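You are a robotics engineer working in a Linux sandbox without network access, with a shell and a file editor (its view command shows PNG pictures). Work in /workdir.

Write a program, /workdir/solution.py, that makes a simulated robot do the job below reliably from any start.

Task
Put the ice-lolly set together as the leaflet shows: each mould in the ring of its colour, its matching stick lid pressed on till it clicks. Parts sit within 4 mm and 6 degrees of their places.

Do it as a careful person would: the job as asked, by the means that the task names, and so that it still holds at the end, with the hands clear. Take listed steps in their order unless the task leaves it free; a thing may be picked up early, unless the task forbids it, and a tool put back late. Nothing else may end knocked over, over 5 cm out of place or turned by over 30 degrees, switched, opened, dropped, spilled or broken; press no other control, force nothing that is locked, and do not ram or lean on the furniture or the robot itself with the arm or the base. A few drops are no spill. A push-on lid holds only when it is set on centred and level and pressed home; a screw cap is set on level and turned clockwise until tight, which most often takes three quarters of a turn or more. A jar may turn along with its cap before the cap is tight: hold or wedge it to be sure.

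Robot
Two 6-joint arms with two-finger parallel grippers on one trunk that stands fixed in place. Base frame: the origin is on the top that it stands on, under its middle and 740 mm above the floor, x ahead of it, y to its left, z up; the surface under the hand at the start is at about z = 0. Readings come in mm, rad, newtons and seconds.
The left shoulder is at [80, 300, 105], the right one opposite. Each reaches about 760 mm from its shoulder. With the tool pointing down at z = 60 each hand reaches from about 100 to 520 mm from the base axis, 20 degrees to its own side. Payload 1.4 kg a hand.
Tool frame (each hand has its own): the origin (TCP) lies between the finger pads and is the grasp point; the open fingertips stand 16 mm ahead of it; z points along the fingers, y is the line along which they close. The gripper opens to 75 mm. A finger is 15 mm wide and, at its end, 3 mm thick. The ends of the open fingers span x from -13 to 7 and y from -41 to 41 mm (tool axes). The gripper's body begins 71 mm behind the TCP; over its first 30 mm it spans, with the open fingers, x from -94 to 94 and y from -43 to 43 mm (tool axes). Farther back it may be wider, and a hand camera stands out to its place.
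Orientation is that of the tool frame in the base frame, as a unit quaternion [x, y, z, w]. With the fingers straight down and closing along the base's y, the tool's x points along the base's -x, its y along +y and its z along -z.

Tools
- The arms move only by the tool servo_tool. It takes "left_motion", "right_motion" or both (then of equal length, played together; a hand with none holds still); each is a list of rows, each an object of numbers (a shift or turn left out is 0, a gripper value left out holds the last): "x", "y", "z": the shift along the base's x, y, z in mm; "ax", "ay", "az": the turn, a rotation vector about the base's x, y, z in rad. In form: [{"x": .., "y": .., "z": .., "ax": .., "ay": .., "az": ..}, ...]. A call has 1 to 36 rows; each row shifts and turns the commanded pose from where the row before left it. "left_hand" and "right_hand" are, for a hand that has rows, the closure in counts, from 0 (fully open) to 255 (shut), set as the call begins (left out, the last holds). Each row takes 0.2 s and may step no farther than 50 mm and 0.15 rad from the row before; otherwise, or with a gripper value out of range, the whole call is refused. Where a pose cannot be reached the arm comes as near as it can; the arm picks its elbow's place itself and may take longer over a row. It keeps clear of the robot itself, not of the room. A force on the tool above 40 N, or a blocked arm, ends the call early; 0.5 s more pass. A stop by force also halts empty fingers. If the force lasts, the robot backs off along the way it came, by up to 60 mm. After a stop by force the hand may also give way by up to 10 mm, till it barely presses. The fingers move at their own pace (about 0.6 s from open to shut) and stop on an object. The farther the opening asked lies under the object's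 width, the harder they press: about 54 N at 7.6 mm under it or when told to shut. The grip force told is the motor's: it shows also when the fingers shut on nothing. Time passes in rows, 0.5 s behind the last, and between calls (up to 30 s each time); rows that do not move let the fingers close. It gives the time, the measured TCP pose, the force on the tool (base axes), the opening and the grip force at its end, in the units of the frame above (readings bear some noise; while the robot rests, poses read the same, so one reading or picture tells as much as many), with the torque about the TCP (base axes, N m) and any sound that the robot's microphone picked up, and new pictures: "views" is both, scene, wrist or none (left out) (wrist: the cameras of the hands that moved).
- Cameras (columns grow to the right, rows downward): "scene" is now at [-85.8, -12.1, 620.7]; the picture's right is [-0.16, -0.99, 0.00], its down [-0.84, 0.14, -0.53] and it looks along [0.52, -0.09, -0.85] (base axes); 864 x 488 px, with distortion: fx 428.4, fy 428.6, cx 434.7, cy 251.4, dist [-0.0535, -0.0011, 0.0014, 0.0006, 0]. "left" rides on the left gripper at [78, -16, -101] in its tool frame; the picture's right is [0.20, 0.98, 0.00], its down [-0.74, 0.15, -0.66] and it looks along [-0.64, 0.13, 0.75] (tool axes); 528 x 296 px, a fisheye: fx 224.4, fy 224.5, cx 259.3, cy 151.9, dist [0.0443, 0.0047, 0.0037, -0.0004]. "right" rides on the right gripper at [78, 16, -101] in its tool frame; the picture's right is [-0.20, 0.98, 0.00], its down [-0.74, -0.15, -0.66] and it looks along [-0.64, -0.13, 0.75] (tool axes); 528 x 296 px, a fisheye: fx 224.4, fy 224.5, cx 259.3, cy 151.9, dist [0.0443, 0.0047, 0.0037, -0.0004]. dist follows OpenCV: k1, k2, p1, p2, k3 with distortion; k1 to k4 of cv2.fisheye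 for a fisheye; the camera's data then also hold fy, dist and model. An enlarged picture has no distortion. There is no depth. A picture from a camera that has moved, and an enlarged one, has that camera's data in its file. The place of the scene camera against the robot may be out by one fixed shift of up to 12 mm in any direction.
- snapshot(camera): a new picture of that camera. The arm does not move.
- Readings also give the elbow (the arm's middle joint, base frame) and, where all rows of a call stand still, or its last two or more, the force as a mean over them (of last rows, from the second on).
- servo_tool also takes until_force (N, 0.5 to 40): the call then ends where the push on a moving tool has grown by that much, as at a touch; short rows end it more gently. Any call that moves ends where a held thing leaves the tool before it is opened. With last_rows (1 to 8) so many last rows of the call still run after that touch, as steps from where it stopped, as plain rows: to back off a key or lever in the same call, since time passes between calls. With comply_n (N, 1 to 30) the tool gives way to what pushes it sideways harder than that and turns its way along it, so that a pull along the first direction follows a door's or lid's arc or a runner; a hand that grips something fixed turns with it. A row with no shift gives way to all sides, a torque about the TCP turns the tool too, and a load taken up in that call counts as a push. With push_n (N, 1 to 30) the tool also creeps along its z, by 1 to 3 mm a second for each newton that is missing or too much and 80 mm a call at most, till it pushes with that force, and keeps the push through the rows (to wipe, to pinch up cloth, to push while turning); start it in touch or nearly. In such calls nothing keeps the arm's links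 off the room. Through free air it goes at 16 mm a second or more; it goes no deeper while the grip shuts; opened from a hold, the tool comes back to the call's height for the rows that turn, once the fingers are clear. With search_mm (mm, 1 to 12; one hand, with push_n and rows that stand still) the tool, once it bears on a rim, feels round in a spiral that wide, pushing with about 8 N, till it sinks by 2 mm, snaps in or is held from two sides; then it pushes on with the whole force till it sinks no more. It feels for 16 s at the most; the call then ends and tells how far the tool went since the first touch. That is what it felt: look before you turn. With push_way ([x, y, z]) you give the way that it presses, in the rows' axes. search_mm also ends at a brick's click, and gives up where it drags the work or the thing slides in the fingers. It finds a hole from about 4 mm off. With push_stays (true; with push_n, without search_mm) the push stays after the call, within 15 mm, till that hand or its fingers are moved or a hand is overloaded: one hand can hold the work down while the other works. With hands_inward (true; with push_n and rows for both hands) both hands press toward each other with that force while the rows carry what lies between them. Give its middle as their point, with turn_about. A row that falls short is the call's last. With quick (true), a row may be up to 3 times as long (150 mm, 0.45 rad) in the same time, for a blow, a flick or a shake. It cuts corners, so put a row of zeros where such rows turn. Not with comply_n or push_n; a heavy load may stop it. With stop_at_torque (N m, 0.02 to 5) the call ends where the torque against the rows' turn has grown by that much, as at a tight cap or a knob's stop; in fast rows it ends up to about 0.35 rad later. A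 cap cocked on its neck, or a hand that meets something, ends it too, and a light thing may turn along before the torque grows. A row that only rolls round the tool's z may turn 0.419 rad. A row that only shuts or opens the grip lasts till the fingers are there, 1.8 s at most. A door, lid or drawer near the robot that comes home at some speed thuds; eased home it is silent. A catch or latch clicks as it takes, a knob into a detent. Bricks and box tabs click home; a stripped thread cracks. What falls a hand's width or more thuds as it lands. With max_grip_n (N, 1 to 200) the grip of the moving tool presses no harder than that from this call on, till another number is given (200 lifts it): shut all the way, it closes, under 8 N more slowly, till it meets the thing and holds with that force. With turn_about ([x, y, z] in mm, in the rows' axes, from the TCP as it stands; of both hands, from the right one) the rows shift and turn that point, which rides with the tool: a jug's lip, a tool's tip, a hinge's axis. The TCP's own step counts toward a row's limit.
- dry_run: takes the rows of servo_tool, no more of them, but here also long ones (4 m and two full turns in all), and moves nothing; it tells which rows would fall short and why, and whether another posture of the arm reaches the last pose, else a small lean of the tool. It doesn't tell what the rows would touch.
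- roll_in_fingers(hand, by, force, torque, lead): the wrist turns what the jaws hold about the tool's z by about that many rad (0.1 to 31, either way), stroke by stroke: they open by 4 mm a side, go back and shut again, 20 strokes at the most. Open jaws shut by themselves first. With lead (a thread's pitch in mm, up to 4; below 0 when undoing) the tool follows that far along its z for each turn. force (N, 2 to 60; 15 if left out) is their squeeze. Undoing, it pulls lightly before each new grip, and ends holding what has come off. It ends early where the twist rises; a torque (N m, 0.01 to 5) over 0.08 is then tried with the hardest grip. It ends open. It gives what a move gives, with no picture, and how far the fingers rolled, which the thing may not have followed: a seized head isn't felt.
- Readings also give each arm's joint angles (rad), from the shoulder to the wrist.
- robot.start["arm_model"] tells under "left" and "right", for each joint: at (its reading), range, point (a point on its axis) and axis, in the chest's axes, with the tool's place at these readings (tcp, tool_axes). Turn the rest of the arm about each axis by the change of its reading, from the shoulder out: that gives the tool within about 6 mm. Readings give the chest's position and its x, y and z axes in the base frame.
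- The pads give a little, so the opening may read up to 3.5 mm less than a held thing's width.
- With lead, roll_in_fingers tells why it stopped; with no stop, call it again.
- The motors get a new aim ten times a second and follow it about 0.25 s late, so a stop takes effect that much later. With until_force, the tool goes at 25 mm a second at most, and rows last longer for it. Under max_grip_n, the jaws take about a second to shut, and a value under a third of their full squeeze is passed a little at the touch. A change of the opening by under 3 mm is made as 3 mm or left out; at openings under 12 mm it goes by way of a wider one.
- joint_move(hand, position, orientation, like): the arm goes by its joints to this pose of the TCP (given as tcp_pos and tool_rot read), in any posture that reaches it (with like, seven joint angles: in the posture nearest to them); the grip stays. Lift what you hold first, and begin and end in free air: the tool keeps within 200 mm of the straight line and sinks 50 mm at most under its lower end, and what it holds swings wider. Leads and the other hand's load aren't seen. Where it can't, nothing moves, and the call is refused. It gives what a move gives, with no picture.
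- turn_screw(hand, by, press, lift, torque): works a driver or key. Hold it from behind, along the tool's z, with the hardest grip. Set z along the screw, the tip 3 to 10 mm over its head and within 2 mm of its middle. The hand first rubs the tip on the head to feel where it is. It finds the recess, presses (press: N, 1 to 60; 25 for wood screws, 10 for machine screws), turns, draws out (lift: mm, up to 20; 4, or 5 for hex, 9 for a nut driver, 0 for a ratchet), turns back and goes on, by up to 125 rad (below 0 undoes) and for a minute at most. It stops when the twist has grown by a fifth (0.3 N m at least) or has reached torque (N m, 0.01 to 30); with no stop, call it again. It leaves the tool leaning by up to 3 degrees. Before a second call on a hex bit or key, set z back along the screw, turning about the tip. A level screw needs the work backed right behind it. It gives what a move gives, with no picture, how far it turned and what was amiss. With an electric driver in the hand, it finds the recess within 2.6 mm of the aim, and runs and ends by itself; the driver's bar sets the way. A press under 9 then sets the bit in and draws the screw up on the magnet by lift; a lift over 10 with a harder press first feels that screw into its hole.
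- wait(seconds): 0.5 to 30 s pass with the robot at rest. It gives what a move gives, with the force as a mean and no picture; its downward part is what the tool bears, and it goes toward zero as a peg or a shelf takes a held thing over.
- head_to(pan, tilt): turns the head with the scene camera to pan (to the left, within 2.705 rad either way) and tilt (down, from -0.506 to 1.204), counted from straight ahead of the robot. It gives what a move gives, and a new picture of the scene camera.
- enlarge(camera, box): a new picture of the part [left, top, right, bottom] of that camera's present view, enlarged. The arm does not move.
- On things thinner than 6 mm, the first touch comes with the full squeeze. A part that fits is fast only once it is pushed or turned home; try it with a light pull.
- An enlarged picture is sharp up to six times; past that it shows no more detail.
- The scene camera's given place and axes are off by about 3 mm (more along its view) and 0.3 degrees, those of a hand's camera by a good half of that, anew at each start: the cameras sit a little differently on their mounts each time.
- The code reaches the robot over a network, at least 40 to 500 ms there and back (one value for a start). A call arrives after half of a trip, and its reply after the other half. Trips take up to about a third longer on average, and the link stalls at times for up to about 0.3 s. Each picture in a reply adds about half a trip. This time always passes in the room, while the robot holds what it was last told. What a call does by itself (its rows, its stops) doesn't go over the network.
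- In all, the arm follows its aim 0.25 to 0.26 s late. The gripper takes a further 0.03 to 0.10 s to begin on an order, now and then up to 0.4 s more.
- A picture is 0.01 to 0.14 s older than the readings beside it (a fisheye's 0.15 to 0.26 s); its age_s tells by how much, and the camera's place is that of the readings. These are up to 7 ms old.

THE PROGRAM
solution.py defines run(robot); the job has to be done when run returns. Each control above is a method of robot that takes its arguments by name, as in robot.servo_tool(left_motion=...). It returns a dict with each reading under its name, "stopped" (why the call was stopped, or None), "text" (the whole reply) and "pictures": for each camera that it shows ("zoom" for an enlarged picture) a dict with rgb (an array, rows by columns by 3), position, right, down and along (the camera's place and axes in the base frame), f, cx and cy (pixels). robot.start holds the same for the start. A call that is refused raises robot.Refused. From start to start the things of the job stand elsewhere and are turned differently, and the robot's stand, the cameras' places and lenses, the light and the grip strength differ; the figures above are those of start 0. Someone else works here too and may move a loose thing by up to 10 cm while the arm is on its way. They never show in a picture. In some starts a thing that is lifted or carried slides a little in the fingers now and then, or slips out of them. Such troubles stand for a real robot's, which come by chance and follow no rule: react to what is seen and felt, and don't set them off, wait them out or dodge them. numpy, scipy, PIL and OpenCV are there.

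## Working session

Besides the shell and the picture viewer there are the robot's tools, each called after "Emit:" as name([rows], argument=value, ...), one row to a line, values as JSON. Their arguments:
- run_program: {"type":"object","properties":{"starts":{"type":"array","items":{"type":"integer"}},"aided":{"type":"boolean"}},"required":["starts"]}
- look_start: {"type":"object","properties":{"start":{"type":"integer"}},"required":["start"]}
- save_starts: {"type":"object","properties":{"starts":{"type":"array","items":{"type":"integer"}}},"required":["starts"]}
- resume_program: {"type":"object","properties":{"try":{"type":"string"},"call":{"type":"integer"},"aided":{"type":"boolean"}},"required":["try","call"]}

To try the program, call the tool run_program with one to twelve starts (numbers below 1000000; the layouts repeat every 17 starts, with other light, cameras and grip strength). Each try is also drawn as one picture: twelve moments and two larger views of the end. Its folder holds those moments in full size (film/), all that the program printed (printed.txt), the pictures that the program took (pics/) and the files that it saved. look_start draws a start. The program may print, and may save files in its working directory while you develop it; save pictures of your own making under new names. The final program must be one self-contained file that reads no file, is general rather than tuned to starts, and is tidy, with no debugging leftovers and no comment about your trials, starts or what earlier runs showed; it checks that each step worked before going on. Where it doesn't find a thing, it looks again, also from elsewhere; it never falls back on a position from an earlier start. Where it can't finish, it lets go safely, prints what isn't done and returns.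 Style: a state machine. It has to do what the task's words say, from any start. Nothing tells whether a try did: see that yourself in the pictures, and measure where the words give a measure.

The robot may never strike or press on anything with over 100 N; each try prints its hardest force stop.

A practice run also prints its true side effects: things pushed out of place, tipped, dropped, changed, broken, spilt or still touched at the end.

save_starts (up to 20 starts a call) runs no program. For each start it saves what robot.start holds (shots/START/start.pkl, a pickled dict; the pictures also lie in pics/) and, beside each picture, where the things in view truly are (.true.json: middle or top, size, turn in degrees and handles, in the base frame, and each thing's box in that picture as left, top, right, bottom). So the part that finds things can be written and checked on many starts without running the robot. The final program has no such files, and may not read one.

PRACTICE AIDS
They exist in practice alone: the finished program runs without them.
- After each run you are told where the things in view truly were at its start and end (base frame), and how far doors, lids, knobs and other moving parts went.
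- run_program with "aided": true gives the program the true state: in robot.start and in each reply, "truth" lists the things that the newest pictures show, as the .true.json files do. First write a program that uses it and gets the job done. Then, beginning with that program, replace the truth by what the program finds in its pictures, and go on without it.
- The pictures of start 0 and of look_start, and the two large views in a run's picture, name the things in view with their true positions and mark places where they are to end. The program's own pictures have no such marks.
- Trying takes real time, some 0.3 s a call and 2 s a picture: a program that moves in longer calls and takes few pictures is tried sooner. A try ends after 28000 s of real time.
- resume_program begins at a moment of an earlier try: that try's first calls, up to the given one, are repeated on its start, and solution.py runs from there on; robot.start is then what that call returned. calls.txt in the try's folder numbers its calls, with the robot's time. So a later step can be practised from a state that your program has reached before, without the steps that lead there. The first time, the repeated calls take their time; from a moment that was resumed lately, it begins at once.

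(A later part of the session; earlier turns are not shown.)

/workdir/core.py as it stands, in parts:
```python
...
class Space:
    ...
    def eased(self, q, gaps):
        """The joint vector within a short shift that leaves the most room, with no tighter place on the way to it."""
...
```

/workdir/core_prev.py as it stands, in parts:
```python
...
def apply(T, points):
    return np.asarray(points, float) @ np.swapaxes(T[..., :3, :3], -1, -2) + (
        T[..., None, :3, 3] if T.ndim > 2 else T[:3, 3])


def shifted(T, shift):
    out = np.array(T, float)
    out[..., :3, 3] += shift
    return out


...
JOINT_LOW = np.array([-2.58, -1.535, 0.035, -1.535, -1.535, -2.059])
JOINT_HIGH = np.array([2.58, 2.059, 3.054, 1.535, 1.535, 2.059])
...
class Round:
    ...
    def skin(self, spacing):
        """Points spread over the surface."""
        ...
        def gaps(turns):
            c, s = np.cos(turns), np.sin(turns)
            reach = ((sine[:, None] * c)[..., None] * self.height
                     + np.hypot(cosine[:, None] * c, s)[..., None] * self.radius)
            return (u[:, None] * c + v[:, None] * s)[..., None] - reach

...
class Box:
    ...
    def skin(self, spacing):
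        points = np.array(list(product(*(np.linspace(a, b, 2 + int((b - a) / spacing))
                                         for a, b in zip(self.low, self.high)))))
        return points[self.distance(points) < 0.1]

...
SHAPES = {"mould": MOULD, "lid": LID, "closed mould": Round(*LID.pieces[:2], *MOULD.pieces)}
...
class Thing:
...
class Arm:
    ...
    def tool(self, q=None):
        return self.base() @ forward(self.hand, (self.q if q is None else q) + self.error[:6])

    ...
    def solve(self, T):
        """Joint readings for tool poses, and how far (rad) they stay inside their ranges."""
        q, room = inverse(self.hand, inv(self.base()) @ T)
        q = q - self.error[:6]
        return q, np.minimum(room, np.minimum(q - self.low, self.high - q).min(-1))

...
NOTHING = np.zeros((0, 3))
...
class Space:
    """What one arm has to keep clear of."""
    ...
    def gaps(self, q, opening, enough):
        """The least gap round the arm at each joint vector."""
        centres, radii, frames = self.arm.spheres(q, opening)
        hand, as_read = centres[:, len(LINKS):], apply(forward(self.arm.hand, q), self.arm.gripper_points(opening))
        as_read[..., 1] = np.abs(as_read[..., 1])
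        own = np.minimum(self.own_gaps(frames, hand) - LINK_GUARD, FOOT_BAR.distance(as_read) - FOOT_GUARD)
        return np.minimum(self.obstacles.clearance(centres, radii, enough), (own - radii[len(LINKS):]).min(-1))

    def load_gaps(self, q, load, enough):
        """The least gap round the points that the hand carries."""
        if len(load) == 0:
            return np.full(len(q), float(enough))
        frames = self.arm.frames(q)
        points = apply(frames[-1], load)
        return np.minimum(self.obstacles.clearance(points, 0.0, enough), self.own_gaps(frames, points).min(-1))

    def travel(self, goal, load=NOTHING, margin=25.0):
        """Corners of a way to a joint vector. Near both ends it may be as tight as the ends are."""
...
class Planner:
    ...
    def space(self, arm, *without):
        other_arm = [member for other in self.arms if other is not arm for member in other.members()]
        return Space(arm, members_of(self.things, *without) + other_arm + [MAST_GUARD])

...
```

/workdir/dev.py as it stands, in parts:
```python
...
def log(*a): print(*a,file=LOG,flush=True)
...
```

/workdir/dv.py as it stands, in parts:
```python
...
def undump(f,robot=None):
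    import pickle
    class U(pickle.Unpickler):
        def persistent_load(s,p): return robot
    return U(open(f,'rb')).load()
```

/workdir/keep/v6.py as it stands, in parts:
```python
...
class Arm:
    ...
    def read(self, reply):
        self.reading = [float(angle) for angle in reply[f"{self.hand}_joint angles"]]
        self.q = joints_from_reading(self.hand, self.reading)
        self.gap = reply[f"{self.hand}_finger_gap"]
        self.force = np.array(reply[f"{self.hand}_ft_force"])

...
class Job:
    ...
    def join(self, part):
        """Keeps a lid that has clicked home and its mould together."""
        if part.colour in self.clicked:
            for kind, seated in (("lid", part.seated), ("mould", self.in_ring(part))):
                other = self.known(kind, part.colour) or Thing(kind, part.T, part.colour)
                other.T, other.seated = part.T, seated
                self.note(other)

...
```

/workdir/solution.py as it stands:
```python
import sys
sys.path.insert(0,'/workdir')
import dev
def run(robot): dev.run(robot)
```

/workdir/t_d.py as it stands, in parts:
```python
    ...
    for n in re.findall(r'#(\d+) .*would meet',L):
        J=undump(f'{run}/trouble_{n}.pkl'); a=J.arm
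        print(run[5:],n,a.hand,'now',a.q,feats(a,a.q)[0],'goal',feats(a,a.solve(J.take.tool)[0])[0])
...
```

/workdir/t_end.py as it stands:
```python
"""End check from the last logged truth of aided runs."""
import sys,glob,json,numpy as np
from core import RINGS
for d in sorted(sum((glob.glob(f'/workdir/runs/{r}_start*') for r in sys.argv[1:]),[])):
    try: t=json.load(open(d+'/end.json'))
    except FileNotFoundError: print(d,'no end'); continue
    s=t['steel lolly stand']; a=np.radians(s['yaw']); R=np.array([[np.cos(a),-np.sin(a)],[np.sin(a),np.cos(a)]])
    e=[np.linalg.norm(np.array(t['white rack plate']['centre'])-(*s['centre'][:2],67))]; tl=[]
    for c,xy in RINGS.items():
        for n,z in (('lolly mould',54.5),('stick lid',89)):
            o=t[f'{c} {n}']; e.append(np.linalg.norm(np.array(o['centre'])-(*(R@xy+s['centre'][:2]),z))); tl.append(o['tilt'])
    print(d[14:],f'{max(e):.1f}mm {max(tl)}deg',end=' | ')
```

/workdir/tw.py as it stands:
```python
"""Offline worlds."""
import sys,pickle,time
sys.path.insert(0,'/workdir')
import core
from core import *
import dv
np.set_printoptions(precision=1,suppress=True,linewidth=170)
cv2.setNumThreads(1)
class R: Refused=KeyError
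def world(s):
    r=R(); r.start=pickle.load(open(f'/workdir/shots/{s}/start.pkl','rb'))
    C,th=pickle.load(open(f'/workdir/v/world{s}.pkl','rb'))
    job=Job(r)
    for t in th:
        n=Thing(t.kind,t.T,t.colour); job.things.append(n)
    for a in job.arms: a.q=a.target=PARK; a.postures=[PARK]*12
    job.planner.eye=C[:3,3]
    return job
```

Emit:
run_program(starts=[233,234,235,236,237,238,239,240,241,249,266,283], aided=true)

```text
start 233: the program ran to its end; ended at 1108 s after 515 calls; force stops 0; side effects: none; picture: runs/066_start233/film.png
truly, at the start (base frame, mm): steel lolly stand middle [345.0, -80.0, 34.0], turned -90.0 degrees; white rack plate middle [256.0, -379.0, 25.0], turned 84.0 degrees; green lolly mould middle [415.0, 305.0, 51.0], turned -90.0 degrees; purple lolly mould middle [518.0, 199.0, 51.0], turned 50.0 degrees; orange lolly mould middle [492.0, 67.0, 43.0], turned 174.0 degrees; yellow lolly mould middle [269.0, 308.0, 51.0], turned 119.0 degrees; red lolly mould middle [265.0, 199.0, 51.0], turned -87.0 degrees; blue lolly mould middle [330.0, 145.0, 51.0], turned -90.0 degrees; blue stick lid middle [437.0, -198.0, 24.0], turned 158.0 degrees; yellow stick lid middle [255.0, -610.0, 24.0], turned -100.0 degrees; red stick lid middle [704.0, -522.0, 24.0], turned -65.0 degrees; orange stick lid middle [490.0, -110.0, 24.0], turned -109.0 degrees; green stick lid middle [384.0, -629.0, 24.0], turned 145.0 degrees; purple stick lid middle [422.0, -465.0, 56.0], turned -90.0 degrees; left mould board middle [375.0, 225.0, 22.0], turned -90.0 degrees; right mould board middle [375.0, -385.0, 32.0], turned -90.0 degrees
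truly, at the end (base frame, mm): steel lolly stand middle [345.0, -80.0, 34.0], turned -90.0 degrees; white rack plate middle [346.0, -81.0, 67.0], turned -90.0 degrees; green lolly mould middle [300.0, -18.0, 55.0], turned -142.0 degrees; purple lolly mould middle [300.0, -143.0, 55.0], turned 15.0 degrees; orange lolly mould middle [390.0, -80.0, 55.0], turned 164.0 degrees; yellow lolly mould middle [391.0, -145.0, 55.0], turned 11.0 degrees; red lolly mould middle [390.0, -16.0, 55.0], turned -75.0 degrees; blue lolly mould middle [301.0, -81.0, 55.0], turned -104.0 degrees; blue stick lid middle [301.0, -81.0, 89.0], turned -39.0 degrees; yellow stick lid middle [391.0, -145.0, 89.0], turned 8.0 degrees; red stick lid middle [390.0, -16.0, 89.0], turned 27.0 degrees; orange stick lid middle [390.0, -80.0, 89.0], turned 113.0 degrees; green stick lid middle [300.0, -18.0, 89.0], turned -133.0 degrees; purple stick lid middle [300.0, -143.0, 89.0], turned -18.0 degrees
calls 515 undone 0 carries 18 troubles 0 real 787s cpu 84s

start 234: the program ran to its end; ended at 1352 s after 568 calls; force stops 0; side effects: none; picture: runs/066_start234/film.png
truly, at the start (base frame, mm): steel lolly stand middle [326.0, 43.0, 34.0], turned 178.0 degrees; white rack plate middle [235.0, -321.0, 25.0], turned -99.0 degrees; green lolly mould middle [468.0, 426.0, 51.0], turned 84.0 degrees; purple lolly mould middle [489.0, 337.0, 51.0], turned -72.0 degrees; orange lolly mould middle [499.0, 78.0, 43.0], turned -37.0 degrees; yellow lolly mould middle [276.0, 425.0, 51.0], turned 176.0 degrees; red lolly mould middle [254.0, 342.0, 51.0], turned -24.0 degrees; blue lolly mould middle [315.0, 136.0, 25.0], turned 127.0 degrees; blue stick lid middle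 [498.0, -104.0, 24.0], turned -131.0 degrees; yellow stick lid middle [418.0, -324.0, 32.0], turned -131.0 degrees; red stick lid middle [493.0, -397.0, 56.0], turned -94.0 degrees; orange stick lid middle [374.0, -185.0, 32.0], turned 92.0 degrees; green stick lid middle [357.0, -392.0, 32.0], turned -71.0 degrees; purple stick lid middle [418.0, -392.0, 56.0], turned -94.0 degrees; right mould board middle [377.0, -309.0, 32.0], turned -94.0 degrees; left mould board middle [375.0, 325.0, 22.0], turned -90.0 degrees
truly, at the end (base frame, mm): steel lolly stand middle [326.0, 43.0, 34.0], turned 178.0 degrees; white rack plate middle [327.0, 44.0, 67.0], turned 178.0 degrees; green lolly mould middle [393.0, 88.0, 55.0], turned 43.0 degrees; purple lolly mould middle [265.0, 90.0, 55.0], turned -140.0 degrees; orange lolly mould middle [326.0, -2.0, 55.0], turned -47.0 degrees; yellow lolly mould middle [262.0, -1.0, 55.0], turned 59.0 degrees; red lolly mould middle [390.0, -4.0, 55.0], turned -115.0 degrees; blue lolly mould middle [328.0, 89.0, 55.0], turned -130.0 degrees; blue stick lid middle [328.0, 89.0, 89.0], turned -142.0 degrees; yellow stick lid middle [262.0, 0.0, 89.0], turned -96.0 degrees; red stick lid middle [390.0, -4.0, 89.0], turned -31.0 degrees; orange stick lid middle [326.0, -2.0, 89.0], turned -154.0 degrees; green stick lid middle [393.0, 88.0, 89.0], turned -143.0 degrees; purple stick lid middle [265.0, 90.0, 89.0], turned 19.0 degrees
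calls 568 undone 0 carries 20 troubles 0 real 1059s cpu 271s

start 235: the program ran to its end; ended at 1133 s after 475 calls; force stops 0; side effects: none; picture: runs/066_start235/film.png
truly, at the start (base frame, mm): steel lolly stand middle [270.0, -52.0, 34.0], turned -87.0 degrees; white rack plate middle [222.0, -385.0, 25.0], turned 99.0 degrees; green lolly mould middle [469.0, 308.0, 51.0], turned -39.0 degrees; purple lolly mould middle [458.0, 386.0, 51.0], turned -33.0 degrees; orange lolly mould middle [476.0, 109.0, 43.0], turned -160.0 degrees; yellow lolly mould middle [217.0, 326.0, 51.0], turned -152.0 degrees; red lolly mould middle [218.0, 243.0, 51.0], turned -179.0 degrees; blue lolly mould middle [427.0, 241.0, 51.0], turned -12.0 degrees; blue stick lid middle [450.0, 40.0, 24.0], turned 53.0 degrees; yellow stick lid middle [476.0, -578.0, 24.0], turned 148.0 degrees; red stick lid middle [369.0, -540.0, 24.0], turned -107.0 degrees; orange stick lid middle [444.0, -160.0, 24.0], turned -161.0 degrees; green stick lid middle [372.0, -335.0, 56.0], turned -90.0 degrees; purple stick lid middle [372.0, -415.0, 56.0], turned -90.0 degrees; left mould board middle [325.0, 275.0, 22.0], turned -90.0 degrees; right mould board middle [325.0, -335.0, 32.0], turned -90.0 degrees
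truly, at the end (base frame, mm): steel lolly stand middle [270.0, -52.0, 34.0], turned -87.0 degrees; white rack plate middle [270.0, -51.0, 67.0], turned -87.0 degrees; green lolly mould middle [221.0, 10.0, 55.0], turned -108.0 degrees; purple lolly mould middle [228.0, -118.0, 55.0], turned -176.0 degrees; orange lolly mould middle [317.0, -48.0, 55.0], turned 172.0 degrees; yellow lolly mould middle [321.0, -113.0, 55.0], turned -162.0 degrees; red lolly mould middle [315.0, 14.0, 55.0], turned 78.0 degrees; blue lolly mould middle [225.0, -54.0, 55.0], turned -45.0 degrees; blue stick lid middle [225.0, -54.0, 89.0], turned 135.0 degrees; yellow stick lid middle [321.0, -113.0, 89.0], turned 178.0 degrees; red stick lid middle [315.0, 14.0, 89.0], turned -68.0 degrees; orange stick lid middle [317.0, -48.0, 89.0], turned -121.0 degrees; green stick lid middle [221.0, 10.0, 89.0], turned -20.0 degrees; purple stick lid middle [228.0, -118.0, 89.0], turned 3.0 degrees
calls 475 undone 0 carries 17 troubles 0 real 755s cpu 61s

start 236: the program ran to its end; ended at 980 s after 470 calls; force stops 0; side effects: none; picture: runs/066_start236/film.png
truly, at the start (base frame, mm): steel lolly stand middle [316.0, 36.0, 34.0], turned 0.0 degrees; white rack plate middle [295.0, -268.0, 25.0], turned -85.0 degrees; green lolly mould middle [476.0, 373.0, 51.0], turned 78.0 degrees; purple lolly mould middle [415.0, 325.0, 51.0], turned -90.0 degrees; orange lolly mould middle [385.0, 133.0, 24.0], turned 20.0 degrees; yellow lolly mould middle [270.0, 432.0, 51.0], turned 145.0 degrees; red lolly mould middle [248.0, 349.0, 51.0], turned 66.0 degrees; blue lolly mould middle [478.0, 264.0, 51.0], turned -86.0 degrees; blue stick lid middle [492.0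, -16.0, 24.0], turned 119.0 degrees; yellow stick lid middle [492.0, -251.0, 56.0], turned -85.0 degrees; red stick lid middle [565.0, -367.0, 24.0], turned -6.0 degrees; orange stick lid middle [410.0, -178.0, 56.0], turned -85.0 degrees; green stick lid middle [417.0, -258.0, 56.0], turned -85.0 degrees; purple stick lid middle [424.0, -337.0, 56.0], turned -85.0 degrees; right mould board middle [370.0, -262.0, 32.0], turned -85.0 degrees; left mould board middle [375.0, 325.0, 22.0], turned -90.0 degrees
truly, at the end (base frame, mm): steel lolly stand middle [316.0, 36.0, 34.0], turned 0.0 degrees; white rack plate middle [316.0, 36.0, 67.0], turned -1.0 degrees; green lolly mould middle [251.0, -9.0, 55.0], turned 35.0 degrees; purple lolly mould middle [380.0, -10.0, 55.0], turned -137.0 degrees; orange lolly mould middle [316.0, 82.0, 55.0], turned 136.0 degrees; yellow lolly mould middle [381.0, 82.0, 55.0], turned 41.0 degrees; red lolly mould middle [253.0, 83.0, 55.0], turned -29.0 degrees; blue lolly mould middle [316.0, -10.0, 55.0], turned -105.0 degrees; blue stick lid middle [316.0, -10.0, 89.0], turned -103.0 degrees; yellow stick lid middle [381.0, 82.0, 89.0], turned -30.0 degrees; red stick lid middle [253.0, 83.0, 89.0], turned -140.0 degrees; orange stick lid middle [316.0, 82.0, 89.0], turned -49.0 degrees; green stick lid middle [251.0, -9.0, 89.0], turned -31.0 degrees; purple stick lid middle [380.0, -10.0, 89.0], turned -31.0 degrees
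calls 470 undone 0 carries 17 troubles 0 real 690s cpu 64s

start 237: the program ran to its end; ended at 1125 s after 554 calls; force stops 0; side effects: none; picture: runs/066_start237/film.png
truly, at the start (base frame, mm): steel lolly stand middle [381.0, 9.0, 34.0], turned 158.0 degrees; white rack plate middle [246.0, -279.0, 25.0], turned 177.0 degrees; green lolly mould middle [524.0, 263.0, 51.0], turned -9.0 degrees; purple lolly mould middle [516.0, 344.0, 51.0], turned 136.0 degrees; orange lolly mould middle [474.0, 191.0, 51.0], turned 89.0 degrees; yellow lolly mould middle [280.0, 404.0, 51.0], turned -162.0 degrees; red lolly mould middle [235.0, 293.0, 51.0], turned -70.0 degrees; blue lolly mould middle [324.0, 231.0, 51.0], turned -95.0 degrees; blue stick lid middle [497.0, -205.0, 56.0], turned -90.0 degrees; yellow stick lid middle [497.0, -285.0, 56.0], turned -90.0 degrees; red stick lid middle [559.0, -394.0, 24.0], turned -3.0 degrees; orange stick lid middle [373.0, -159.0, 32.0], turned -141.0 degrees; green stick lid middle [390.0, -373.0, 32.0], turned -27.0 degrees; purple stick lid middle [474.0, -445.0, 24.0], turned -37.0 degrees; right mould board middle [375.0, -285.0, 32.0], turned -90.0 degrees; left mould board middle [375.0, 307.0, 22.0], turned -95.0 degrees
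truly, at the end (base frame, mm): steel lolly stand middle [381.0, 9.0, 34.0], turned 158.0 degrees; white rack plate middle [382.0, 9.0, 67.0], turned 158.0 degrees; green lolly mould middle [458.0, 27.0, 55.0], turned -37.0 degrees; purple lolly mould middle [340.0, 75.0, 55.0], turned 108.0 degrees; orange lolly mould middle [364.0, -34.0, 55.0], turned 45.0 degrees; yellow lolly mould middle [305.0, -9.0, 55.0], turned 86.0 degrees; red lolly mould middle [423.0, -58.0, 55.0], turned -60.0 degrees; blue lolly mould middle [399.0, 52.0, 55.0], turned -107.0 degrees; blue stick lid middle [399.0, 52.0, 89.0], turned -40.0 degrees; yellow stick lid middle [305.0, -9.0, 89.0], turned -36.0 degrees; red stick lid middle [423.0, -58.0, 89.0], turned -159.0 degrees; orange stick lid middle [364.0, -34.0, 89.0], turned 89.0 degrees; green stick lid middle [458.0, 27.0, 89.0], turned 11.0 degrees; purple stick lid middle [340.0, 75.0, 89.0], turned 137.0 degrees
calls 554 undone 0 carries 19 troubles 0 real 806s cpu 82s

start 238: the program ran to its end; ended at 1199 s after 613 calls; force stops 0; side effects: none; picture: runs/066_start238/film.png
truly, at the start (base frame, mm): steel lolly stand middle [353.0, -59.0, 34.0], turned 92.0 degrees; white rack plate middle [246.0, -367.0, 25.0], turned -111.0 degrees; green lolly mould middle [490.0, 233.0, 51.0], turned -99.0 degrees; purple lolly mould middle [415.0, 225.0, 51.0], turned -90.0 degrees; orange lolly mould middle [503.0, 124.0, 51.0], turned 50.0 degrees; yellow lolly mould middle [131.0, 140.0, 19.0], turned 90.0 degrees; red lolly mould middle [245.0, 219.0, 51.0], turned 163.0 degrees; blue lolly mould middle [498.0, 307.0, 51.0], turned -89.0 degrees; blue stick lid middle [526.0, -132.0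, 24.0], turned -152.0 degrees; yellow stick lid middle [555.0, -363.0, 24.0], turned -26.0 degrees; red stick lid middle [441.0, -552.0, 24.0], turned -120.0 degrees; orange stick lid middle [414.0, -301.0, 56.0], turned -85.0 degrees; green stick lid middle [421.0, -381.0, 56.0], turned -85.0 degrees; purple stick lid middle [429.0, -460.0, 56.0], turned -85.0 degrees; left mould board middle [375.0, 225.0, 22.0], turned -90.0 degrees; small teal t-shirt middle [369.0, 449.0, 43.0], its own corners (two of the hem, then the upper outer ends) [[363.0, 514.0, 5.0], [372.0, 456.0, 5.0], [263.0, 413.0, 5.0], [444.0, 502.0, 5.0]], the middle of its top edge [347.0, 403.0, 12.0], 16% lying open
truly, at the end (base frame, mm): steel lolly stand middle [353.0, -59.0, 34.0], turned 92.0 degrees; white rack plate middle [353.0, -58.0, 67.0], turned 92.0 degrees; green lolly mould middle [403.0, -120.0, 55.0], turned -99.0 degrees; purple lolly mould middle [397.0, 7.0, 55.0], turned -114.0 degrees; orange lolly mould middle [308.0, -61.0, 55.0], turned 21.0 degrees; yellow lolly mould middle [306.0, 4.0, 55.0], turned -87.0 degrees; red lolly mould middle [311.0, -124.0, 55.0], turned 79.0 degrees; blue lolly mould middle [400.0, -56.0, 55.0], turned -135.0 degrees; blue stick lid middle [400.0, -56.0, 89.0], turned -84.0 degrees; yellow stick lid middle [306.0, 4.0, 89.0], turned 57.0 degrees; red stick lid middle [311.0, -124.0, 89.0], turned 163.0 degrees; orange stick lid middle [308.0, -61.0, 89.0], turned -46.0 degrees; green stick lid middle [403.0, -120.0, 89.0], turned -34.0 degrees; purple stick lid middle [397.0, 7.0, 89.0], turned -15.0 degrees
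calls 613 undone 0 carries 21 troubles 2 real 847s cpu 84s

start 239: the program ran to its end; ended at 1221 s after 546 calls; force stops 0; side effects: none; picture: runs/066_start239/film.png
truly, at the start (base frame, mm): steel lolly stand middle [345.0, -80.0, 34.0], turned -90.0 degrees; white rack plate middle [214.0, -420.0, 25.0], turned 96.0 degrees; green lolly mould middle [313.0, 87.0, 51.0], turned -12.0 degrees; purple lolly mould middle [415.0, 225.0, 51.0], turned -90.0 degrees; orange lolly mould middle [415.0, 145.0, 51.0], turned -90.0 degrees; yellow lolly mould middle [266.0, 187.0, 51.0], turned 157.0 degrees; red lolly mould middle [330.0, 225.0, 51.0], turned -90.0 degrees; blue lolly mould middle [497.0, 242.0, 51.0], turned 142.0 degrees; blue stick lid middle [524.0, -21.0, 24.0], turned 42.0 degrees; yellow stick lid middle [560.0, -406.0, 24.0], turned -38.0 degrees; red stick lid middle [497.0, -465.0, 56.0], turned -90.0 degrees; orange stick lid middle [550.0, -159.0, 24.0], turned -52.0 degrees; green stick lid middle [423.0, -470.0, 30.0], turned 162.0 degrees; purple stick lid middle [553.0, -535.0, 24.0], turned -2.0 degrees; left mould board middle [375.0, 225.0, 22.0], turned -90.0 degrees; small teal t-shirt middle [369.0, 449.0, 43.0], its own corners (two of the hem, then the upper outer ends) [[363.0, 514.0, 5.0], [372.0, 456.0, 5.0], [263.0, 413.0, 5.0], [444.0, 502.0, 5.0]], the middle of its top edge [347.0, 403.0, 12.0], 16% lying open
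truly, at the end (base frame, mm): steel lolly stand middle [345.0, -80.0, 34.0], turned -90.0 degrees; white rack plate middle [345.0, -80.0, 67.0], turned -90.0 degrees; green lolly mould middle [300.0, -15.0, 55.0], turned -26.0 degrees; purple lolly mould middle [300.0, -143.0, 55.0], turned -132.0 degrees; orange lolly mould middle [392.0, -79.0, 55.0], turned -109.0 degrees; yellow lolly mould middle [392.0, -143.0, 55.0], turned 135.0 degrees; red lolly mould middle [391.0, -16.0, 55.0], turned -98.0 degrees; blue lolly mould middle [298.0, -82.0, 55.0], turned 106.0 degrees; blue stick lid middle [298.0, -82.0, 89.0], turned 174.0 degrees; yellow stick lid middle [392.0, -143.0, 89.0], turned -88.0 degrees; red stick lid middle [391.0, -16.0, 89.0], turned -14.0 degrees; orange stick lid middle [392.0, -79.0, 89.0], turned -171.0 degrees; green stick lid middle [300.0, -15.0, 89.0], turned -82.0 degrees; purple stick lid middle [300.0, -143.0, 89.0], turned -28.0 degrees
calls 546 undone 0 carries 19 troubles 0 real 812s cpu 78s

start 240: the program ran to its end; ended at 1160 s after 544 calls; force stops 0; side effects: none; picture: runs/066_start240/film.png
truly, at the start (base frame, mm): steel lolly stand middle [299.0, -79.0, 34.0], turned 76.0 degrees; white rack plate middle [255.0, -432.0, 25.0], turned 83.0 degrees; green lolly mould middle [528.0, 210.0, 51.0], turned -115.0 degrees; purple lolly mould middle [415.0, 225.0, 51.0], turned -90.0 degrees; orange lolly mould middle [511.0, 135.0, 51.0], turned -95.0 degrees; yellow lolly mould middle [266.0, 303.0, 51.0], turned 177.0 degrees; red lolly mould middle [245.0, 218.0, 51.0], turned 81.0 degrees; blue lolly mould middle [330.0, 145.0, 51.0], turned -90.0 degrees; blue stick lid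 middle [554.0, -152.0, 17.0], turned -128.0 degrees; yellow stick lid middle [494.0, -377.0, 56.0], turned -90.0 degrees; red stick lid middle [552.0, -438.0, 24.0], turned -24.0 degrees; orange stick lid middle [488.0, -110.0, 24.0], turned -173.0 degrees; green stick lid middle [419.0, -378.0, 56.0], turned -90.0 degrees; purple stick lid middle [467.0, -536.0, 24.0], turned -24.0 degrees; left mould board middle [375.0, 225.0, 22.0], turned -90.0 degrees; small teal t-shirt middle [369.0, 449.0, 43.0], its own corners (two of the hem, then the upper outer ends) [[363.0, 514.0, 5.0], [372.0, 456.0, 5.0], [263.0, 413.0, 5.0], [444.0, 502.0, 5.0]], the middle of its top edge [347.0, 403.0, 12.0], 16% lying open
truly, at the end (base frame, mm): steel lolly stand middle [299.0, -79.0, 34.0], turned 76.0 degrees; white rack plate middle [299.0, -79.0, 67.0], turned 76.0 degrees; green lolly mould middle [329.0, -154.0, 55.0], turned -179.0 degrees; purple lolly mould middle [357.0, -28.0, 55.0], turned -123.0 degrees; orange lolly mould middle [254.0, -69.0, 55.0], turned 151.0 degrees; yellow lolly mould middle [269.0, -6.0, 55.0], turned 49.0 degrees; red lolly mould middle [237.0, -131.0, 55.0], turned 91.0 degrees; blue lolly mould middle [342.0, -91.0, 55.0], turned -120.0 degrees; blue stick lid middle [342.0, -91.0, 89.0], turned -5.0 degrees; yellow stick lid middle [269.0, -6.0, 89.0], turned -16.0 degrees; red stick lid middle [237.0, -131.0, 89.0], turned 85.0 degrees; orange stick lid middle [254.0, -69.0, 89.0], turned -11.0 degrees; green stick lid middle [329.0, -154.0, 89.0], turned -50.0 degrees; purple stick lid middle [357.0, -28.0, 89.0], turned 170.0 degrees
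calls 544 undone 0 carries 18 troubles 3 real 827s cpu 83s

start 241: the program ran to its end; ended at 1028 s after 491 calls; force stops 0; side effects: none; picture: runs/066_start241/film.png
truly, at the start (base frame, mm): steel lolly stand middle [351.0, -1.0, 34.0], turned 169.0 degrees; white rack plate middle [204.0, -303.0, 25.0], turned -90.0 degrees; green lolly mould middle [451.0, 339.0, 51.0], turned -43.0 degrees; purple lolly mould middle [456.0, 230.0, 51.0], turned 78.0 degrees; orange lolly mould middle [419.0, 161.0, 51.0], turned -140.0 degrees; yellow lolly mould middle [189.0, 376.0, 51.0], turned 124.0 degrees; red lolly mould middle [175.0, 234.0, 51.0], turned -69.0 degrees; blue lolly mould middle [280.0, 195.0, 51.0], turned -90.0 degrees; blue stick lid middle [445.0, -156.0, 24.0], turned 114.0 degrees; yellow stick lid middle [573.0, -418.0, 24.0], turned -109.0 degrees; red stick lid middle [404.0, -399.0, 56.0], turned -100.0 degrees; orange stick lid middle [357.0, -229.0, 56.0], turned -100.0 degrees; green stick lid middle [343.0, -308.0, 56.0], turned -100.0 degrees; purple stick lid middle [330.0, -386.0, 56.0], turned -100.0 degrees; right mould board middle [297.0, -300.0, 32.0], turned -100.0 degrees; left mould board middle [325.0, 275.0, 22.0], turned -90.0 degrees
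truly, at the end (base frame, mm): steel lolly stand middle [351.0, -1.0, 34.0], turned 169.0 degrees; white rack plate middle [351.0, -1.0, 67.0], turned 169.0 degrees; green lolly mould middle [424.0, 31.0, 55.0], turned -89.0 degrees; purple lolly mould middle [298.0, 56.0, 55.0], turned 39.0 degrees; orange lolly mould middle [342.0, -46.0, 55.0], turned -172.0 degrees; yellow lolly mould middle [280.0, -33.0, 55.0], turned -29.0 degrees; red lolly mould middle [406.0, -58.0, 55.0], turned -146.0 degrees; blue lolly mould middle [358.0, 43.0, 55.0], turned -176.0 degrees; blue stick lid middle [359.0, 43.0, 89.0], turned -97.0 degrees; yellow stick lid middle [280.0, -33.0, 89.0], turned 99.0 degrees; red stick lid middle [406.0, -58.0, 89.0], turned -43.0 degrees; orange stick lid middle [342.0, -46.0, 89.0], turned -39.0 degrees; green stick lid middle [424.0, 31.0, 89.0], turned 0.0 degrees; purple stick lid middle [298.0, 56.0, 89.0], turned -64.0 degrees
calls 491 undone 0 carries 17 troubles 1 real 742s cpu 73s

start 249: the program ran to its end; ended at 1227 s after 553 calls; force stops 0; side effects: none; picture: runs/066_start249/film.png
truly, at the start (base frame, mm): steel lolly stand middle [242.0, -74.0, 34.0], turned -75.0 degrees; white rack plate middle [244.0, -461.0, 25.0], turned 92.0 degrees; green lolly mould middle [473.0, 265.0, 51.0], turned 66.0 degrees; purple lolly mould middle [462.0, 153.0, 51.0], turned 137.0 degrees; orange lolly mould middle [383.0, 18.0, 19.0], turned 158.0 degrees; yellow lolly mould middle [173.0, 278.0, 51.0], turned 92.0 degrees; red lolly mould middle [178.0, 201.0, 51.0], turned 129.0 degrees; blue lolly mould middle [280.0, 145.0, 51.0], turned -90.0 degrees; blue stick lid middle [458.0, -150.0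, 24.0], turned 158.0 degrees; yellow stick lid middle [499.0, -639.0, 24.0], turned -79.0 degrees; red stick lid middle [443.0, -446.0, 56.0], turned -90.0 degrees; orange stick lid middle [321.0, -273.0, 32.0], turned -21.0 degrees; green stick lid middle [367.0, -366.0, 56.0], turned -90.0 degrees; purple stick lid middle [368.0, -446.0, 56.0], turned -90.0 degrees; left mould board middle [325.0, 225.0, 22.0], turned -90.0 degrees; small teal t-shirt middle [319.0, 449.0, 43.0], its own corners (two of the hem, then the upper outer ends) [[313.0, 514.0, 5.0], [322.0, 456.0, 5.0], [213.0, 413.0, 5.0], [394.0, 502.0, 5.0]], the middle of its top edge [297.0, 403.0, 12.0], 16% lying open
truly, at the end (base frame, mm): steel lolly stand middle [242.0, -74.0, 34.0], turned -75.0 degrees; white rack plate middle [242.0, -74.0, 67.0], turned -75.0 degrees; green lolly mould middle [181.0, -24.0, 55.0], turned 1.0 degrees; purple lolly mould middle [214.0, -149.0, 55.0], turned 88.0 degrees; orange lolly mould middle [287.0, -63.0, 55.0], turned -36.0 degrees; yellow lolly mould middle [302.0, -123.0, 55.0], turned 60.0 degrees; red lolly mould middle [270.0, 0.0, 55.0], turned -162.0 degrees; blue lolly mould middle [199.0, -87.0, 55.0], turned -125.0 degrees; blue stick lid middle [199.0, -87.0, 89.0], turned 53.0 degrees; yellow stick lid middle [302.0, -123.0, 89.0], turned 64.0 degrees; red stick lid middle [270.0, 0.0, 89.0], turned -1.0 degrees; orange stick lid middle [287.0, -63.0, 89.0], turned -132.0 degrees; green stick lid middle [181.0, -24.0, 89.0], turned 1.0 degrees; purple stick lid middle [214.0, -149.0, 89.0], turned 16.0 degrees
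calls 553 undone 0 carries 20 troubles 2 real 860s cpu 93s

start 266: the program ran to its end; ended at 1053 s after 520 calls; force stops 0; side effects: none; picture: runs/066_start266/film.png
truly, at the start (base frame, mm): steel lolly stand middle [242.0, -74.0, 34.0], turned -75.0 degrees; white rack plate middle [244.0, -461.0, 25.0], turned 92.0 degrees; green lolly mould middle [473.0, 265.0, 51.0], turned 66.0 degrees; purple lolly mould middle [462.0, 153.0, 51.0], turned 137.0 degrees; orange lolly mould middle [383.0, 18.0, 19.0], turned 158.0 degrees; yellow lolly mould middle [173.0, 278.0, 51.0], turned 92.0 degrees; red lolly mould middle [178.0, 201.0, 51.0], turned 129.0 degrees; blue lolly mould middle [280.0, 145.0, 51.0], turned -90.0 degrees; blue stick lid middle [458.0, -150.0, 24.0], turned 158.0 degrees; yellow stick lid middle [499.0, -639.0, 24.0], turned -79.0 degrees; red stick lid middle [443.0, -446.0, 56.0], turned -90.0 degrees; orange stick lid middle [321.0, -273.0, 32.0], turned -21.0 degrees; green stick lid middle [367.0, -366.0, 56.0], turned -90.0 degrees; purple stick lid middle [368.0, -446.0, 56.0], turned -90.0 degrees; left mould board middle [325.0, 225.0, 22.0], turned -90.0 degrees; small teal t-shirt middle [319.0, 449.0, 43.0], its own corners (two of the hem, then the upper outer ends) [[313.0, 514.0, 5.0], [322.0, 456.0, 5.0], [213.0, 413.0, 5.0], [394.0, 502.0, 5.0]], the middle of its top edge [297.0, 403.0, 12.0], 16% lying open
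truly, at the end (base frame, mm): steel lolly stand middle [242.0, -74.0, 34.0], turned -75.0 degrees; white rack plate middle [242.0, -74.0, 67.0], turned -75.0 degrees; green lolly mould middle [181.0, -24.0, 55.0], turned 1.0 degrees; purple lolly mould middle [215.0, -148.0, 55.0], turned 89.0 degrees; orange lolly mould middle [285.0, -64.0, 55.0], turned -30.0 degrees; yellow lolly mould middle [302.0, -125.0, 55.0], turned 60.0 degrees; red lolly mould middle [270.0, 1.0, 55.0], turned 117.0 degrees; blue lolly mould middle [198.0, -87.0, 55.0], turned -120.0 degrees; blue stick lid middle [198.0, -87.0, 89.0], turned 131.0 degrees; yellow stick lid middle [302.0, -125.0, 89.0], turned 67.0 degrees; red stick lid middle [270.0, 1.0, 89.0], turned -21.0 degrees; orange stick lid middle [285.0, -64.0, 89.0], turned 116.0 degrees; green stick lid middle [181.0, -24.0, 89.0], turned -2.0 degrees; purple stick lid middle [215.0, -148.0, 89.0], turned 14.0 degrees
calls 520 undone 0 carries 18 troubles 1 real 773s cpu 80s

start 283: the program ran to its end; ended at 1280 s after 565 calls; force stops 0; side effects: none; picture: runs/066_start283/film.png
truly, at the start (base frame, mm): steel lolly stand middle [242.0, -74.0, 34.0], turned -75.0 degrees; white rack plate middle [244.0, -461.0, 25.0], turned 92.0 degrees; green lolly mould middle [473.0, 265.0, 51.0], turned 66.0 degrees; purple lolly mould middle [462.0, 153.0, 51.0], turned 137.0 degrees; orange lolly mould middle [383.0, 18.0, 19.0], turned 158.0 degrees; yellow lolly mould middle [173.0, 278.0, 51.0], turned 92.0 degrees; red lolly mould middle [178.0, 201.0, 51.0], turned 129.0 degrees; blue lolly mould middle [280.0, 145.0, 51.0], turned -90.0 degrees; blue stick lid middle [458.0,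 -150.0, 24.0], turned 158.0 degrees; yellow stick lid middle [499.0, -639.0, 24.0], turned -79.0 degrees; red stick lid middle [443.0, -446.0, 56.0], turned -90.0 degrees; orange stick lid middle [321.0, -273.0, 32.0], turned -21.0 degrees; green stick lid middle [367.0, -366.0, 56.0], turned -90.0 degrees; purple stick lid middle [368.0, -446.0, 56.0], turned -90.0 degrees; left mould board middle [325.0, 225.0, 22.0], turned -90.0 degrees; small teal t-shirt middle [319.0, 449.0, 43.0], its own corners (two of the hem, then the upper outer ends) [[313.0, 514.0, 5.0], [322.0, 456.0, 5.0], [213.0, 413.0, 5.0], [394.0, 502.0, 5.0]], the middle of its top edge [297.0, 403.0, 12.0], 16% lying open
truly, at the end (base frame, mm): steel lolly stand middle [242.0, -74.0, 34.0], turned -75.0 degrees; white rack plate middle [241.0, -74.0, 67.0], turned -75.0 degrees; green lolly mould middle [182.0, -24.0, 55.0], turned 0.0 degrees; purple lolly mould middle [214.0, -147.0, 55.0], turned 84.0 degrees; orange lolly mould middle [284.0, -62.0, 55.0], turned 32.0 degrees; yellow lolly mould middle [302.0, -124.0, 55.0], turned 60.0 degrees; red lolly mould middle [269.0, 1.0, 55.0], turned 125.0 degrees; blue lolly mould middle [197.0, -84.0, 55.0], turned -120.0 degrees; blue stick lid middle [197.0, -84.0, 89.0], turned -11.0 degrees; yellow stick lid middle [302.0, -124.0, 89.0], turned 39.0 degrees; red stick lid middle [269.0, 1.0, 89.0], turned 0.0 degrees; orange stick lid middle [284.0, -62.0, 89.0], turned -135.0 degrees; green stick lid middle [182.0, -24.0, 89.0], turned -3.0 degrees; purple stick lid middle [214.0, -147.0, 89.0], turned -44.0 degrees
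calls 565 undone 0 carries 20 troubles 2 real 872s cpu 81s
```

```bash
cd /workdir && cp keep/v6.py solution.py && python3 t_end.py 066; for d in runs/066_start*; do echo "== $d"; grep -E "^!!|MOVED|\*\* (?!stopped in row)" $d/log.txt | cut -c1-170; done; python3 - <<'E'
import glob,re
for run in ('063','064','066'):
    fs=glob.glob(f'runs/{run}_start*/log.txt'); t=''.join(open(f).read() for f in fs)
    print(run,'carries',t.count('PLAN'),'lost',t.count('no longer in the hand')//1,'left',len(re.findall('left the tool|leaves the tool|has left',t)))
E
```

```text
066_start233 2.3mm 0deg | 066_start234 2.1mm 0deg | 066_start235 2.5mm 0deg | 066_start236 1.5mm 0deg | 066_start237 1.4mm 0deg | 066_start238 2.3mm 0deg | 066_start239 2.3mm 0deg | 066_start240 2.2mm 0deg | 066_start241 2.2mm 1deg | 066_start249 1.9mm 0deg | 066_start266 2.4mm 0deg | 066_start283 2.5mm 0deg | == runs/066_start233
  MOVED blue stick lid [224.0, -562.0, 18.0] -> [222.0, -556.0, 18.0] t 70 call 55
  MOVED red lolly mould [389.0, -17.0, 69.0] -> [389.0, -15.0, 55.0] t 0 call 152
  MOVED blue lolly mould [300.0, -80.0, 68.0] -> [301.0, -82.0, 55.0] t 0 call 203
  MOVED red stick lid [704.0, -522.0, 24.0] -> [704.0, -531.0, 31.0] t 99 call 355
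== runs/066_start234
  MOVED yellow stick lid [417.0, -325.0, 32.0] -> [383.0, -315.0, 32.0] t 112 call 387
== runs/066_start235
== runs/066_start236
  MOVED red stick lid [263.0, -195.0, 26.0] -> [266.0, -183.0, 26.0] t 70 call 318
== runs/066_start237
  MOVED orange stick lid [160.0, 130.0, 17.0] -> [163.0, 138.0, 17.0] t 71 call 289
  MOVED purple stick lid [165.0, 11.0, 25.0] -> [171.0, 4.0, 17.0] t 71 call 418
== runs/066_start238
!! carry Trouble('the right arm was stopped: stopped in row 8 (right hand): the held thing left the tool; the commanded pose is now the measured one')
  MOVED yellow lolly mould [306.0, 3.0, 55.0] -> [308.0, 3.0, 64.0] t 13 call 202
  MOVED yellow lolly mould [308.0, 3.0, 64.0] -> [305.0, 3.0, 55.0] t 0 call 229
!! carry Trouble('the right arm was stopped: stopped in row 29 (right hand): the held thing left the tool; the commanded pose is now the measured one')
  MOVED blue stick lid [284.0, -301.0, 26.0] -> [283.0, -309.0, 25.0] t 71 call 546
== runs/066_start239
  MOVED blue lolly mould [300.0, -81.0, 68.0] -> [301.0, -81.0, 56.0] t 8 call 191
== runs/066_start240
  MOVED yellow lolly mould [270.0, -8.0, 61.0] -> [271.0, -8.0, 55.0] t 0 call 89
  MOVED blue lolly mould [343.0, -91.0, 68.0] -> [343.0, -90.0, 55.0] t 0 call 190
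  MOVED orange stick lid [321.0, -318.0, 26.0] -> [326.0, -322.0, 25.0] t 70 call 267
!! carry Trouble('the right arm finds no free way')
!! carry Trouble('the right arm was stopped: stopped in row 5 (right hand): the held thing left the tool; the commanded pose is now the measured one')
!! seat_lid Trouble('the purple lid did not go down into its place')
== runs/066_start241
  MOVED blue lolly mould [359.0, 43.0, 68.0] -> [360.0, 43.0, 56.0] t 6 call 191
!! reach Trouble('the right arm finds no free way')
== runs/066_start249
!! grasp Trouble('the right arm was stopped: stopped in row 9 (right hand): the held thing left the tool; the commanded pose is now the measured one')
!! carry Trouble('the right arm was stopped: stopped in row 11 (right hand): the held thing left the tool; the commanded pose is now the measured one')
== runs/066_start266
!! grasp Trouble('the right arm was stopped: stopped in row 8 (right hand): the held thing left the tool; the commanded pose is now the measured one')
== runs/066_start283
!! seat_plate Trouble('the plate did not go down into its place')
!! carry Trouble('the right arm was stopped: stopped in row 18 (right hand): the held thing left the tool; the commanded pose is now the measured one')
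  MOVED orange lolly mould [286.0, -61.0, 68.0] -> [285.0, -61.0, 55.0] t 0 call 175
  MOVED blue lolly mould [198.0, -83.0, 68.0] -> [198.0, -84.0, 55.0] t 0 call 245
  MOVED blue stick lid [447.0, -63.0, 21.0] -> [455.0, -59.0, 17.0] t 71 call 460
  MOVED blue stick lid [455.0, -59.0, 17.0] -> [399.0, -28.0, 24.0] t 112 call 467
063 carries 232 lost 0 left 30
064 carries 221 lost 0 left 9
066 carries 224 lost 0 left 21grep: warning: ? at start of expression
grep: warning: ? at start of expression
grep: warning: ? at start of expression
grep: warning: ? at start of expression
grep: warning: ? at start of expression
grep: warning: ? at start of expression
grep: warning: ? at start of expression
grep: warning: ? at start of expression
grep: warning: ? at start of expression
grep: warning: ? at start of expression
grep: warning: ? at start of expression
grep: warning: ? at start of expression
```

```bash
cd /workdir && grep -c "no free way')" runs/0[56]*_start*/log.txt | grep -v ":0"; for s in 240 241; do grep -n "no free way')" -B8 -A12 runs/066_start$s/log.txt | cut -c1-230; ls runs/066_start$s/trouble*; done
```

```text
runs/054_start177/log.txt:1
runs/063_start186/log.txt:1
runs/066_start240/log.txt:1
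runs/066_start241/log.txt:1
449-   #305 t678.6 r settle 2  off [-1.2  0.4 -1.9] 0.5d F [2.8, -0.4, 1.3] gap 62.6
450-   #306 t679.7 r settle 2  off [ 0.7  0.7 -0.6] 0.3d F [-1.8, 0.5, -0.3] gap 62.6
451-> grasp red lid call 306
452-   #307 t681.5 r set_fingers 4 {'right_hand': 255} off [ 0.9  1.3 -0.2] 0.2d F [0.3, -0.1, 0.2] gap 37.1
453-   #308 t685.8 r grasp 18  off [0.4 2.2 0.4] 0.5d F [1.4, 0.9, 0.2] gap 37.1
454-   #drift [ 0.5 -0.1 -0.4]
455-  fit100 measure_hold[0] red lid at [ 576.4 -381.2   43.4] t86.8 moved [-2.4 -0.1  1.2] 27.2d n=43 share=0.28 | vs truth [-0.5  1.4  1. ] t113
456-> carry red lid call 309
457:!! carry Trouble('the right arm finds no free way')
458-PRINT carry: the right arm finds no free way
459-> recover red lid call 309
460-> check  call 309
461-   #310 t695.9 r sweep 36  off [ 0.5 -3.4 -2.1] 1.9d F [-0.1, 0.5, 0.6] gap 37.1
462-   #311 t698.0 r sweep 7  off [ 2.1 -1.8 -2.5] 1.7d F [0.2, 0.3, 0.9] gap 37.1
463-> choose  call 312
464-> audit red lid call 312
465-  fit101 judge plate at [299.1 -79.   56.1] t0.1 moved [-0.   0.   0.1] 0.1d n=681 share=0.77 | vs truth [0.1 0.  0.1] t0
466-  fit102 judge red mould at [ 240.6 -131.8   97.4] t1.7 moved [ 1.5 -1.8  0.4] 1.7d n=112 share=0.83 | vs truth [ 0.4  0.6 -0.1] t0
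467-  fit103 judge plate at [299.2 -79.   56.2] t0.1 moved [0.  0.  0.2] 0.1d n=436 share=0.76 | vs truth [0.2 0.  0.2] t0
468-  fit104 judge purple mould at [359.6 -28.7  96.7] t0.4 moved [ 0.4 -0.8 -0.3] 0.4d n=103 share=0.69 | vs truth [ 1.3  0.1 -0.8] t0
469-  fit105 judge plate at [299.1 -79.   56.2] t0.1 moved [-0.  -0.   0.2] 0.1d n=489 share=0.77 | vs truth [0.1 0.  0.2] t0
runs/066_start240/trouble_309.pkl
runs/066_start240/trouble_344.pkl
runs/066_start240/trouble_456.pkl
605-   #401 t871.9 l sweep 2  off [ 1.1  1.2 -2.2] 1.0d F [0.1, -0.5, 0.4] gap 22.1
606-  fit127 judge blue lid at [ 126.1 -124.3   19.4] t70.7 moved [ 0.5  3.7 -1. ] 2.7d n=248 share=0.90 | vs truth [ 0.6 -0.1 -0.3] t71
607-  rests blue lid [ 133.6 -123.1   16.7] t71
608-> check  call 402
609-> choose  call 403
610-  PLAN blue lid [ 133.6 -123.1   16.7] t71 right w16 lean 30 r0.4 to SEAT ways at [-2.5  0.  26.3] z [0.65, 0.1, -0.76] [[-36, -5, 42]] [[0, 0, 30]] [[0, 0, 66]] [[-18, -21, 48]] cpu 0.3
611-> reach blue lid call 403
612-   #404 t874.8 r set_fingers 4 {'right_hand': 92} off [ 3.5 -1.5 -3.2] 0.8d F [-0.4, 0.1, 0.2] gap 47.6
613:!! reach Trouble('the right arm finds no free way')
614-PRINT reach: the right arm finds no free way
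615-> recover blue lid call 404
616-> survey  call 404
617-> choose  call 413
618-> audit blue lid call 413
619-  fit128 judge plate at [351.7  -1.2  55.1] t0.3 moved [ 0.  -0.  -0.9] 0.3d n=527 share=0.74 | vs truth [ 0.7 -0.2 -0.9] t0
620-  fit129 judge blue mould at [359.7  42.8  96. ] t0.8 moved [-1.  -1.1 -1. ] 0.8d n=92 share=0.70 | vs truth [ 1.3 -0.1 -1.5] t0
621-  fit130 judge plate at [351.6  -1.2  55.2] t0.3 moved [-0.1 -0.  -0.8] 0.3d n=279 share=0.61 | vs truth [ 0.6 -0.2 -0.8] t0
622-  fit131 judge green mould at [424.8  30.   96.9] t1.2 moved [ 1.4 -1.3 -0.1] 1.2d n=103 share=0.74 | vs truth [-0.1  0.2 -0.6] t0
623-  fit132 judge plate at [351.7  -1.2  55. ] t0.2 moved [ 0. -0. -1.] 0.2d n=423 share=0.74 | vs truth [ 0.7 -0.2 -1. ] t0
624-  fit133 judge yellow mould at [280.2 -33.1  96.6] t0.2 moved [ 0.4  0.7 -0.4] 0.2d n=119 share=0.85 | vs truth [ 0.4 -0.  -0.9] t0
625-  fit134 judge plate at [351.7  -1.2  55.1] t0.3 moved [ 0.1 -0.  -0.9] 0.3d n=534 share=0.73 | vs truth [ 0.7 -0.2 -0.9] t0
runs/066_start241/trouble_404.pkl
```

```bash
cd /workdir && cat > t_noway3.py <<'E'
from tw import *
import core_prev, glob, re
from dv import undump
cases=[]
for f in glob.glob('runs/0[4-6]*_start*/log.txt'):
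    n=0
    for l in open(f):
        m=re.match(r'> .*call (\d+)|   #(\d+)',l)
        if m: n=int(m.group(1) or m.group(2))
        if l.startswith('!!') and 'no free way' in l: cases.append((f.replace('log.txt',f'trouble_{n}.pkl'),l.split()[1]))
for f,name in sorted(cases):
    try: J=undump(f,None)
    except Exception as e: print(f,'unreadable'); continue
    for t in J.things: t.shape=SHAPES.get(t.kind); t.members=Thing(t.kind,t.T,t.colour).members
    a=J.arm
    if name=='reach': q1=a.solve(shifted(J.take.tool,J.take.empty[-1]))[0]; load=NOTHING; sp=J.planner.space(a)
    elif name=='carry': q1=a.solve(shifted(J.put.tool,J.put.loaded[-1]))[0]; load=apply(J.hold,J.part.skin()); sp=J.planner.space(a,J.part)
    else: print(f,name); continue
    if not hasattr(a,'low'): a.low,a.high=JOINT_LOW,JOINT_HIGH
    q0=a.target; g=lambda q: np.minimum(sp.gaps(q,a.opening,25.),sp.load_gaps(q,load,25.)); res=[]
    for new in (0,1):
        ok=0; t0=time.process_time()
        for k in range(6):
            a.target=q0; a.move=lambda path: None
            try:
                sp.travel(q1,load,25.) if new else core_prev.Space.travel(sp,q1,load,25.); ok+=1
            except (Trouble,core_prev.Trouble): pass
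        res.append((ok,round((time.process_time()-t0)/6,1)))
    print(f[5:],name,J.part.name,res,'q',q0,q1,'gaps',g(np.array([q0,q1])),g(np.array([sp.eased(q,g) for q in (q0,q1)])),a.tool(q1)[:3,3])
E
python3 t_noway3.py
```

```text
042_start134/trouble_240.pkl carry plate [(0, 9.3), (0, 8.1)] q [ 0.  -0.7  1.9 -0.6  0.   0. ] [ 0.3 -0.2  2.2  1.  -0.  -0.5] gaps [25. 10.] [25. 10.] [ 281.3 -254.1   66.5]
042_start134/trouble_242.pkl carry plate [(0, 8.2), (0, 9.2)] q [ 0.  -0.7  1.9 -0.6  0.   0. ] [-0.  -0.2  2.2  1.   0.1  0.5] gaps [25. 10.] [25. 10.] [ 270.5 -301.4   66.5]
054_start177/trouble_108.pkl carry plate [(3, 8.2), (5, 5.7)] q [ 1.1  0.5  1.2  1.4  0.  -1.8] [0.  0.1 2.  1.1 0.  0.1] gaps [14.2 10. ] [25. 10.] [ 294.3 -292.8   67.7]
063_start186/trouble_191.pkl carry plate [(3, 7.4), (3, 6.9)] q [-0.8  0.3  1.6  0.7 -0.2 -0.3] [-1.2  0.9  1.   0.7 -0.3 -0.3] gaps [ 7.6 10. ] [25.  17.7] [ 270.7 -245.1   65.3]
066_start240/trouble_309.pkl carry red lid [(5, 0.6), (3, 1.1)] q [-0.2  1.   0.7  1.2 -0.1 -0.2] [-0.9  0.2  1.9  1.2  0.  -1.6] gaps [11.1 25. ] [14.6 25. ] [ 181.2 -563.2   53.1]
066_start241/trouble_404.pkl reach blue lid [(1, 4.2), (2, 3.2)] q [ 0.  -0.7  1.9 -0.6  0.   0. ] [ 2.4  0.   2.3  1.2  0.6 -0.9] gaps [25.  23.9] [25. 25.] [  66.8 -133.2   72.1]
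```

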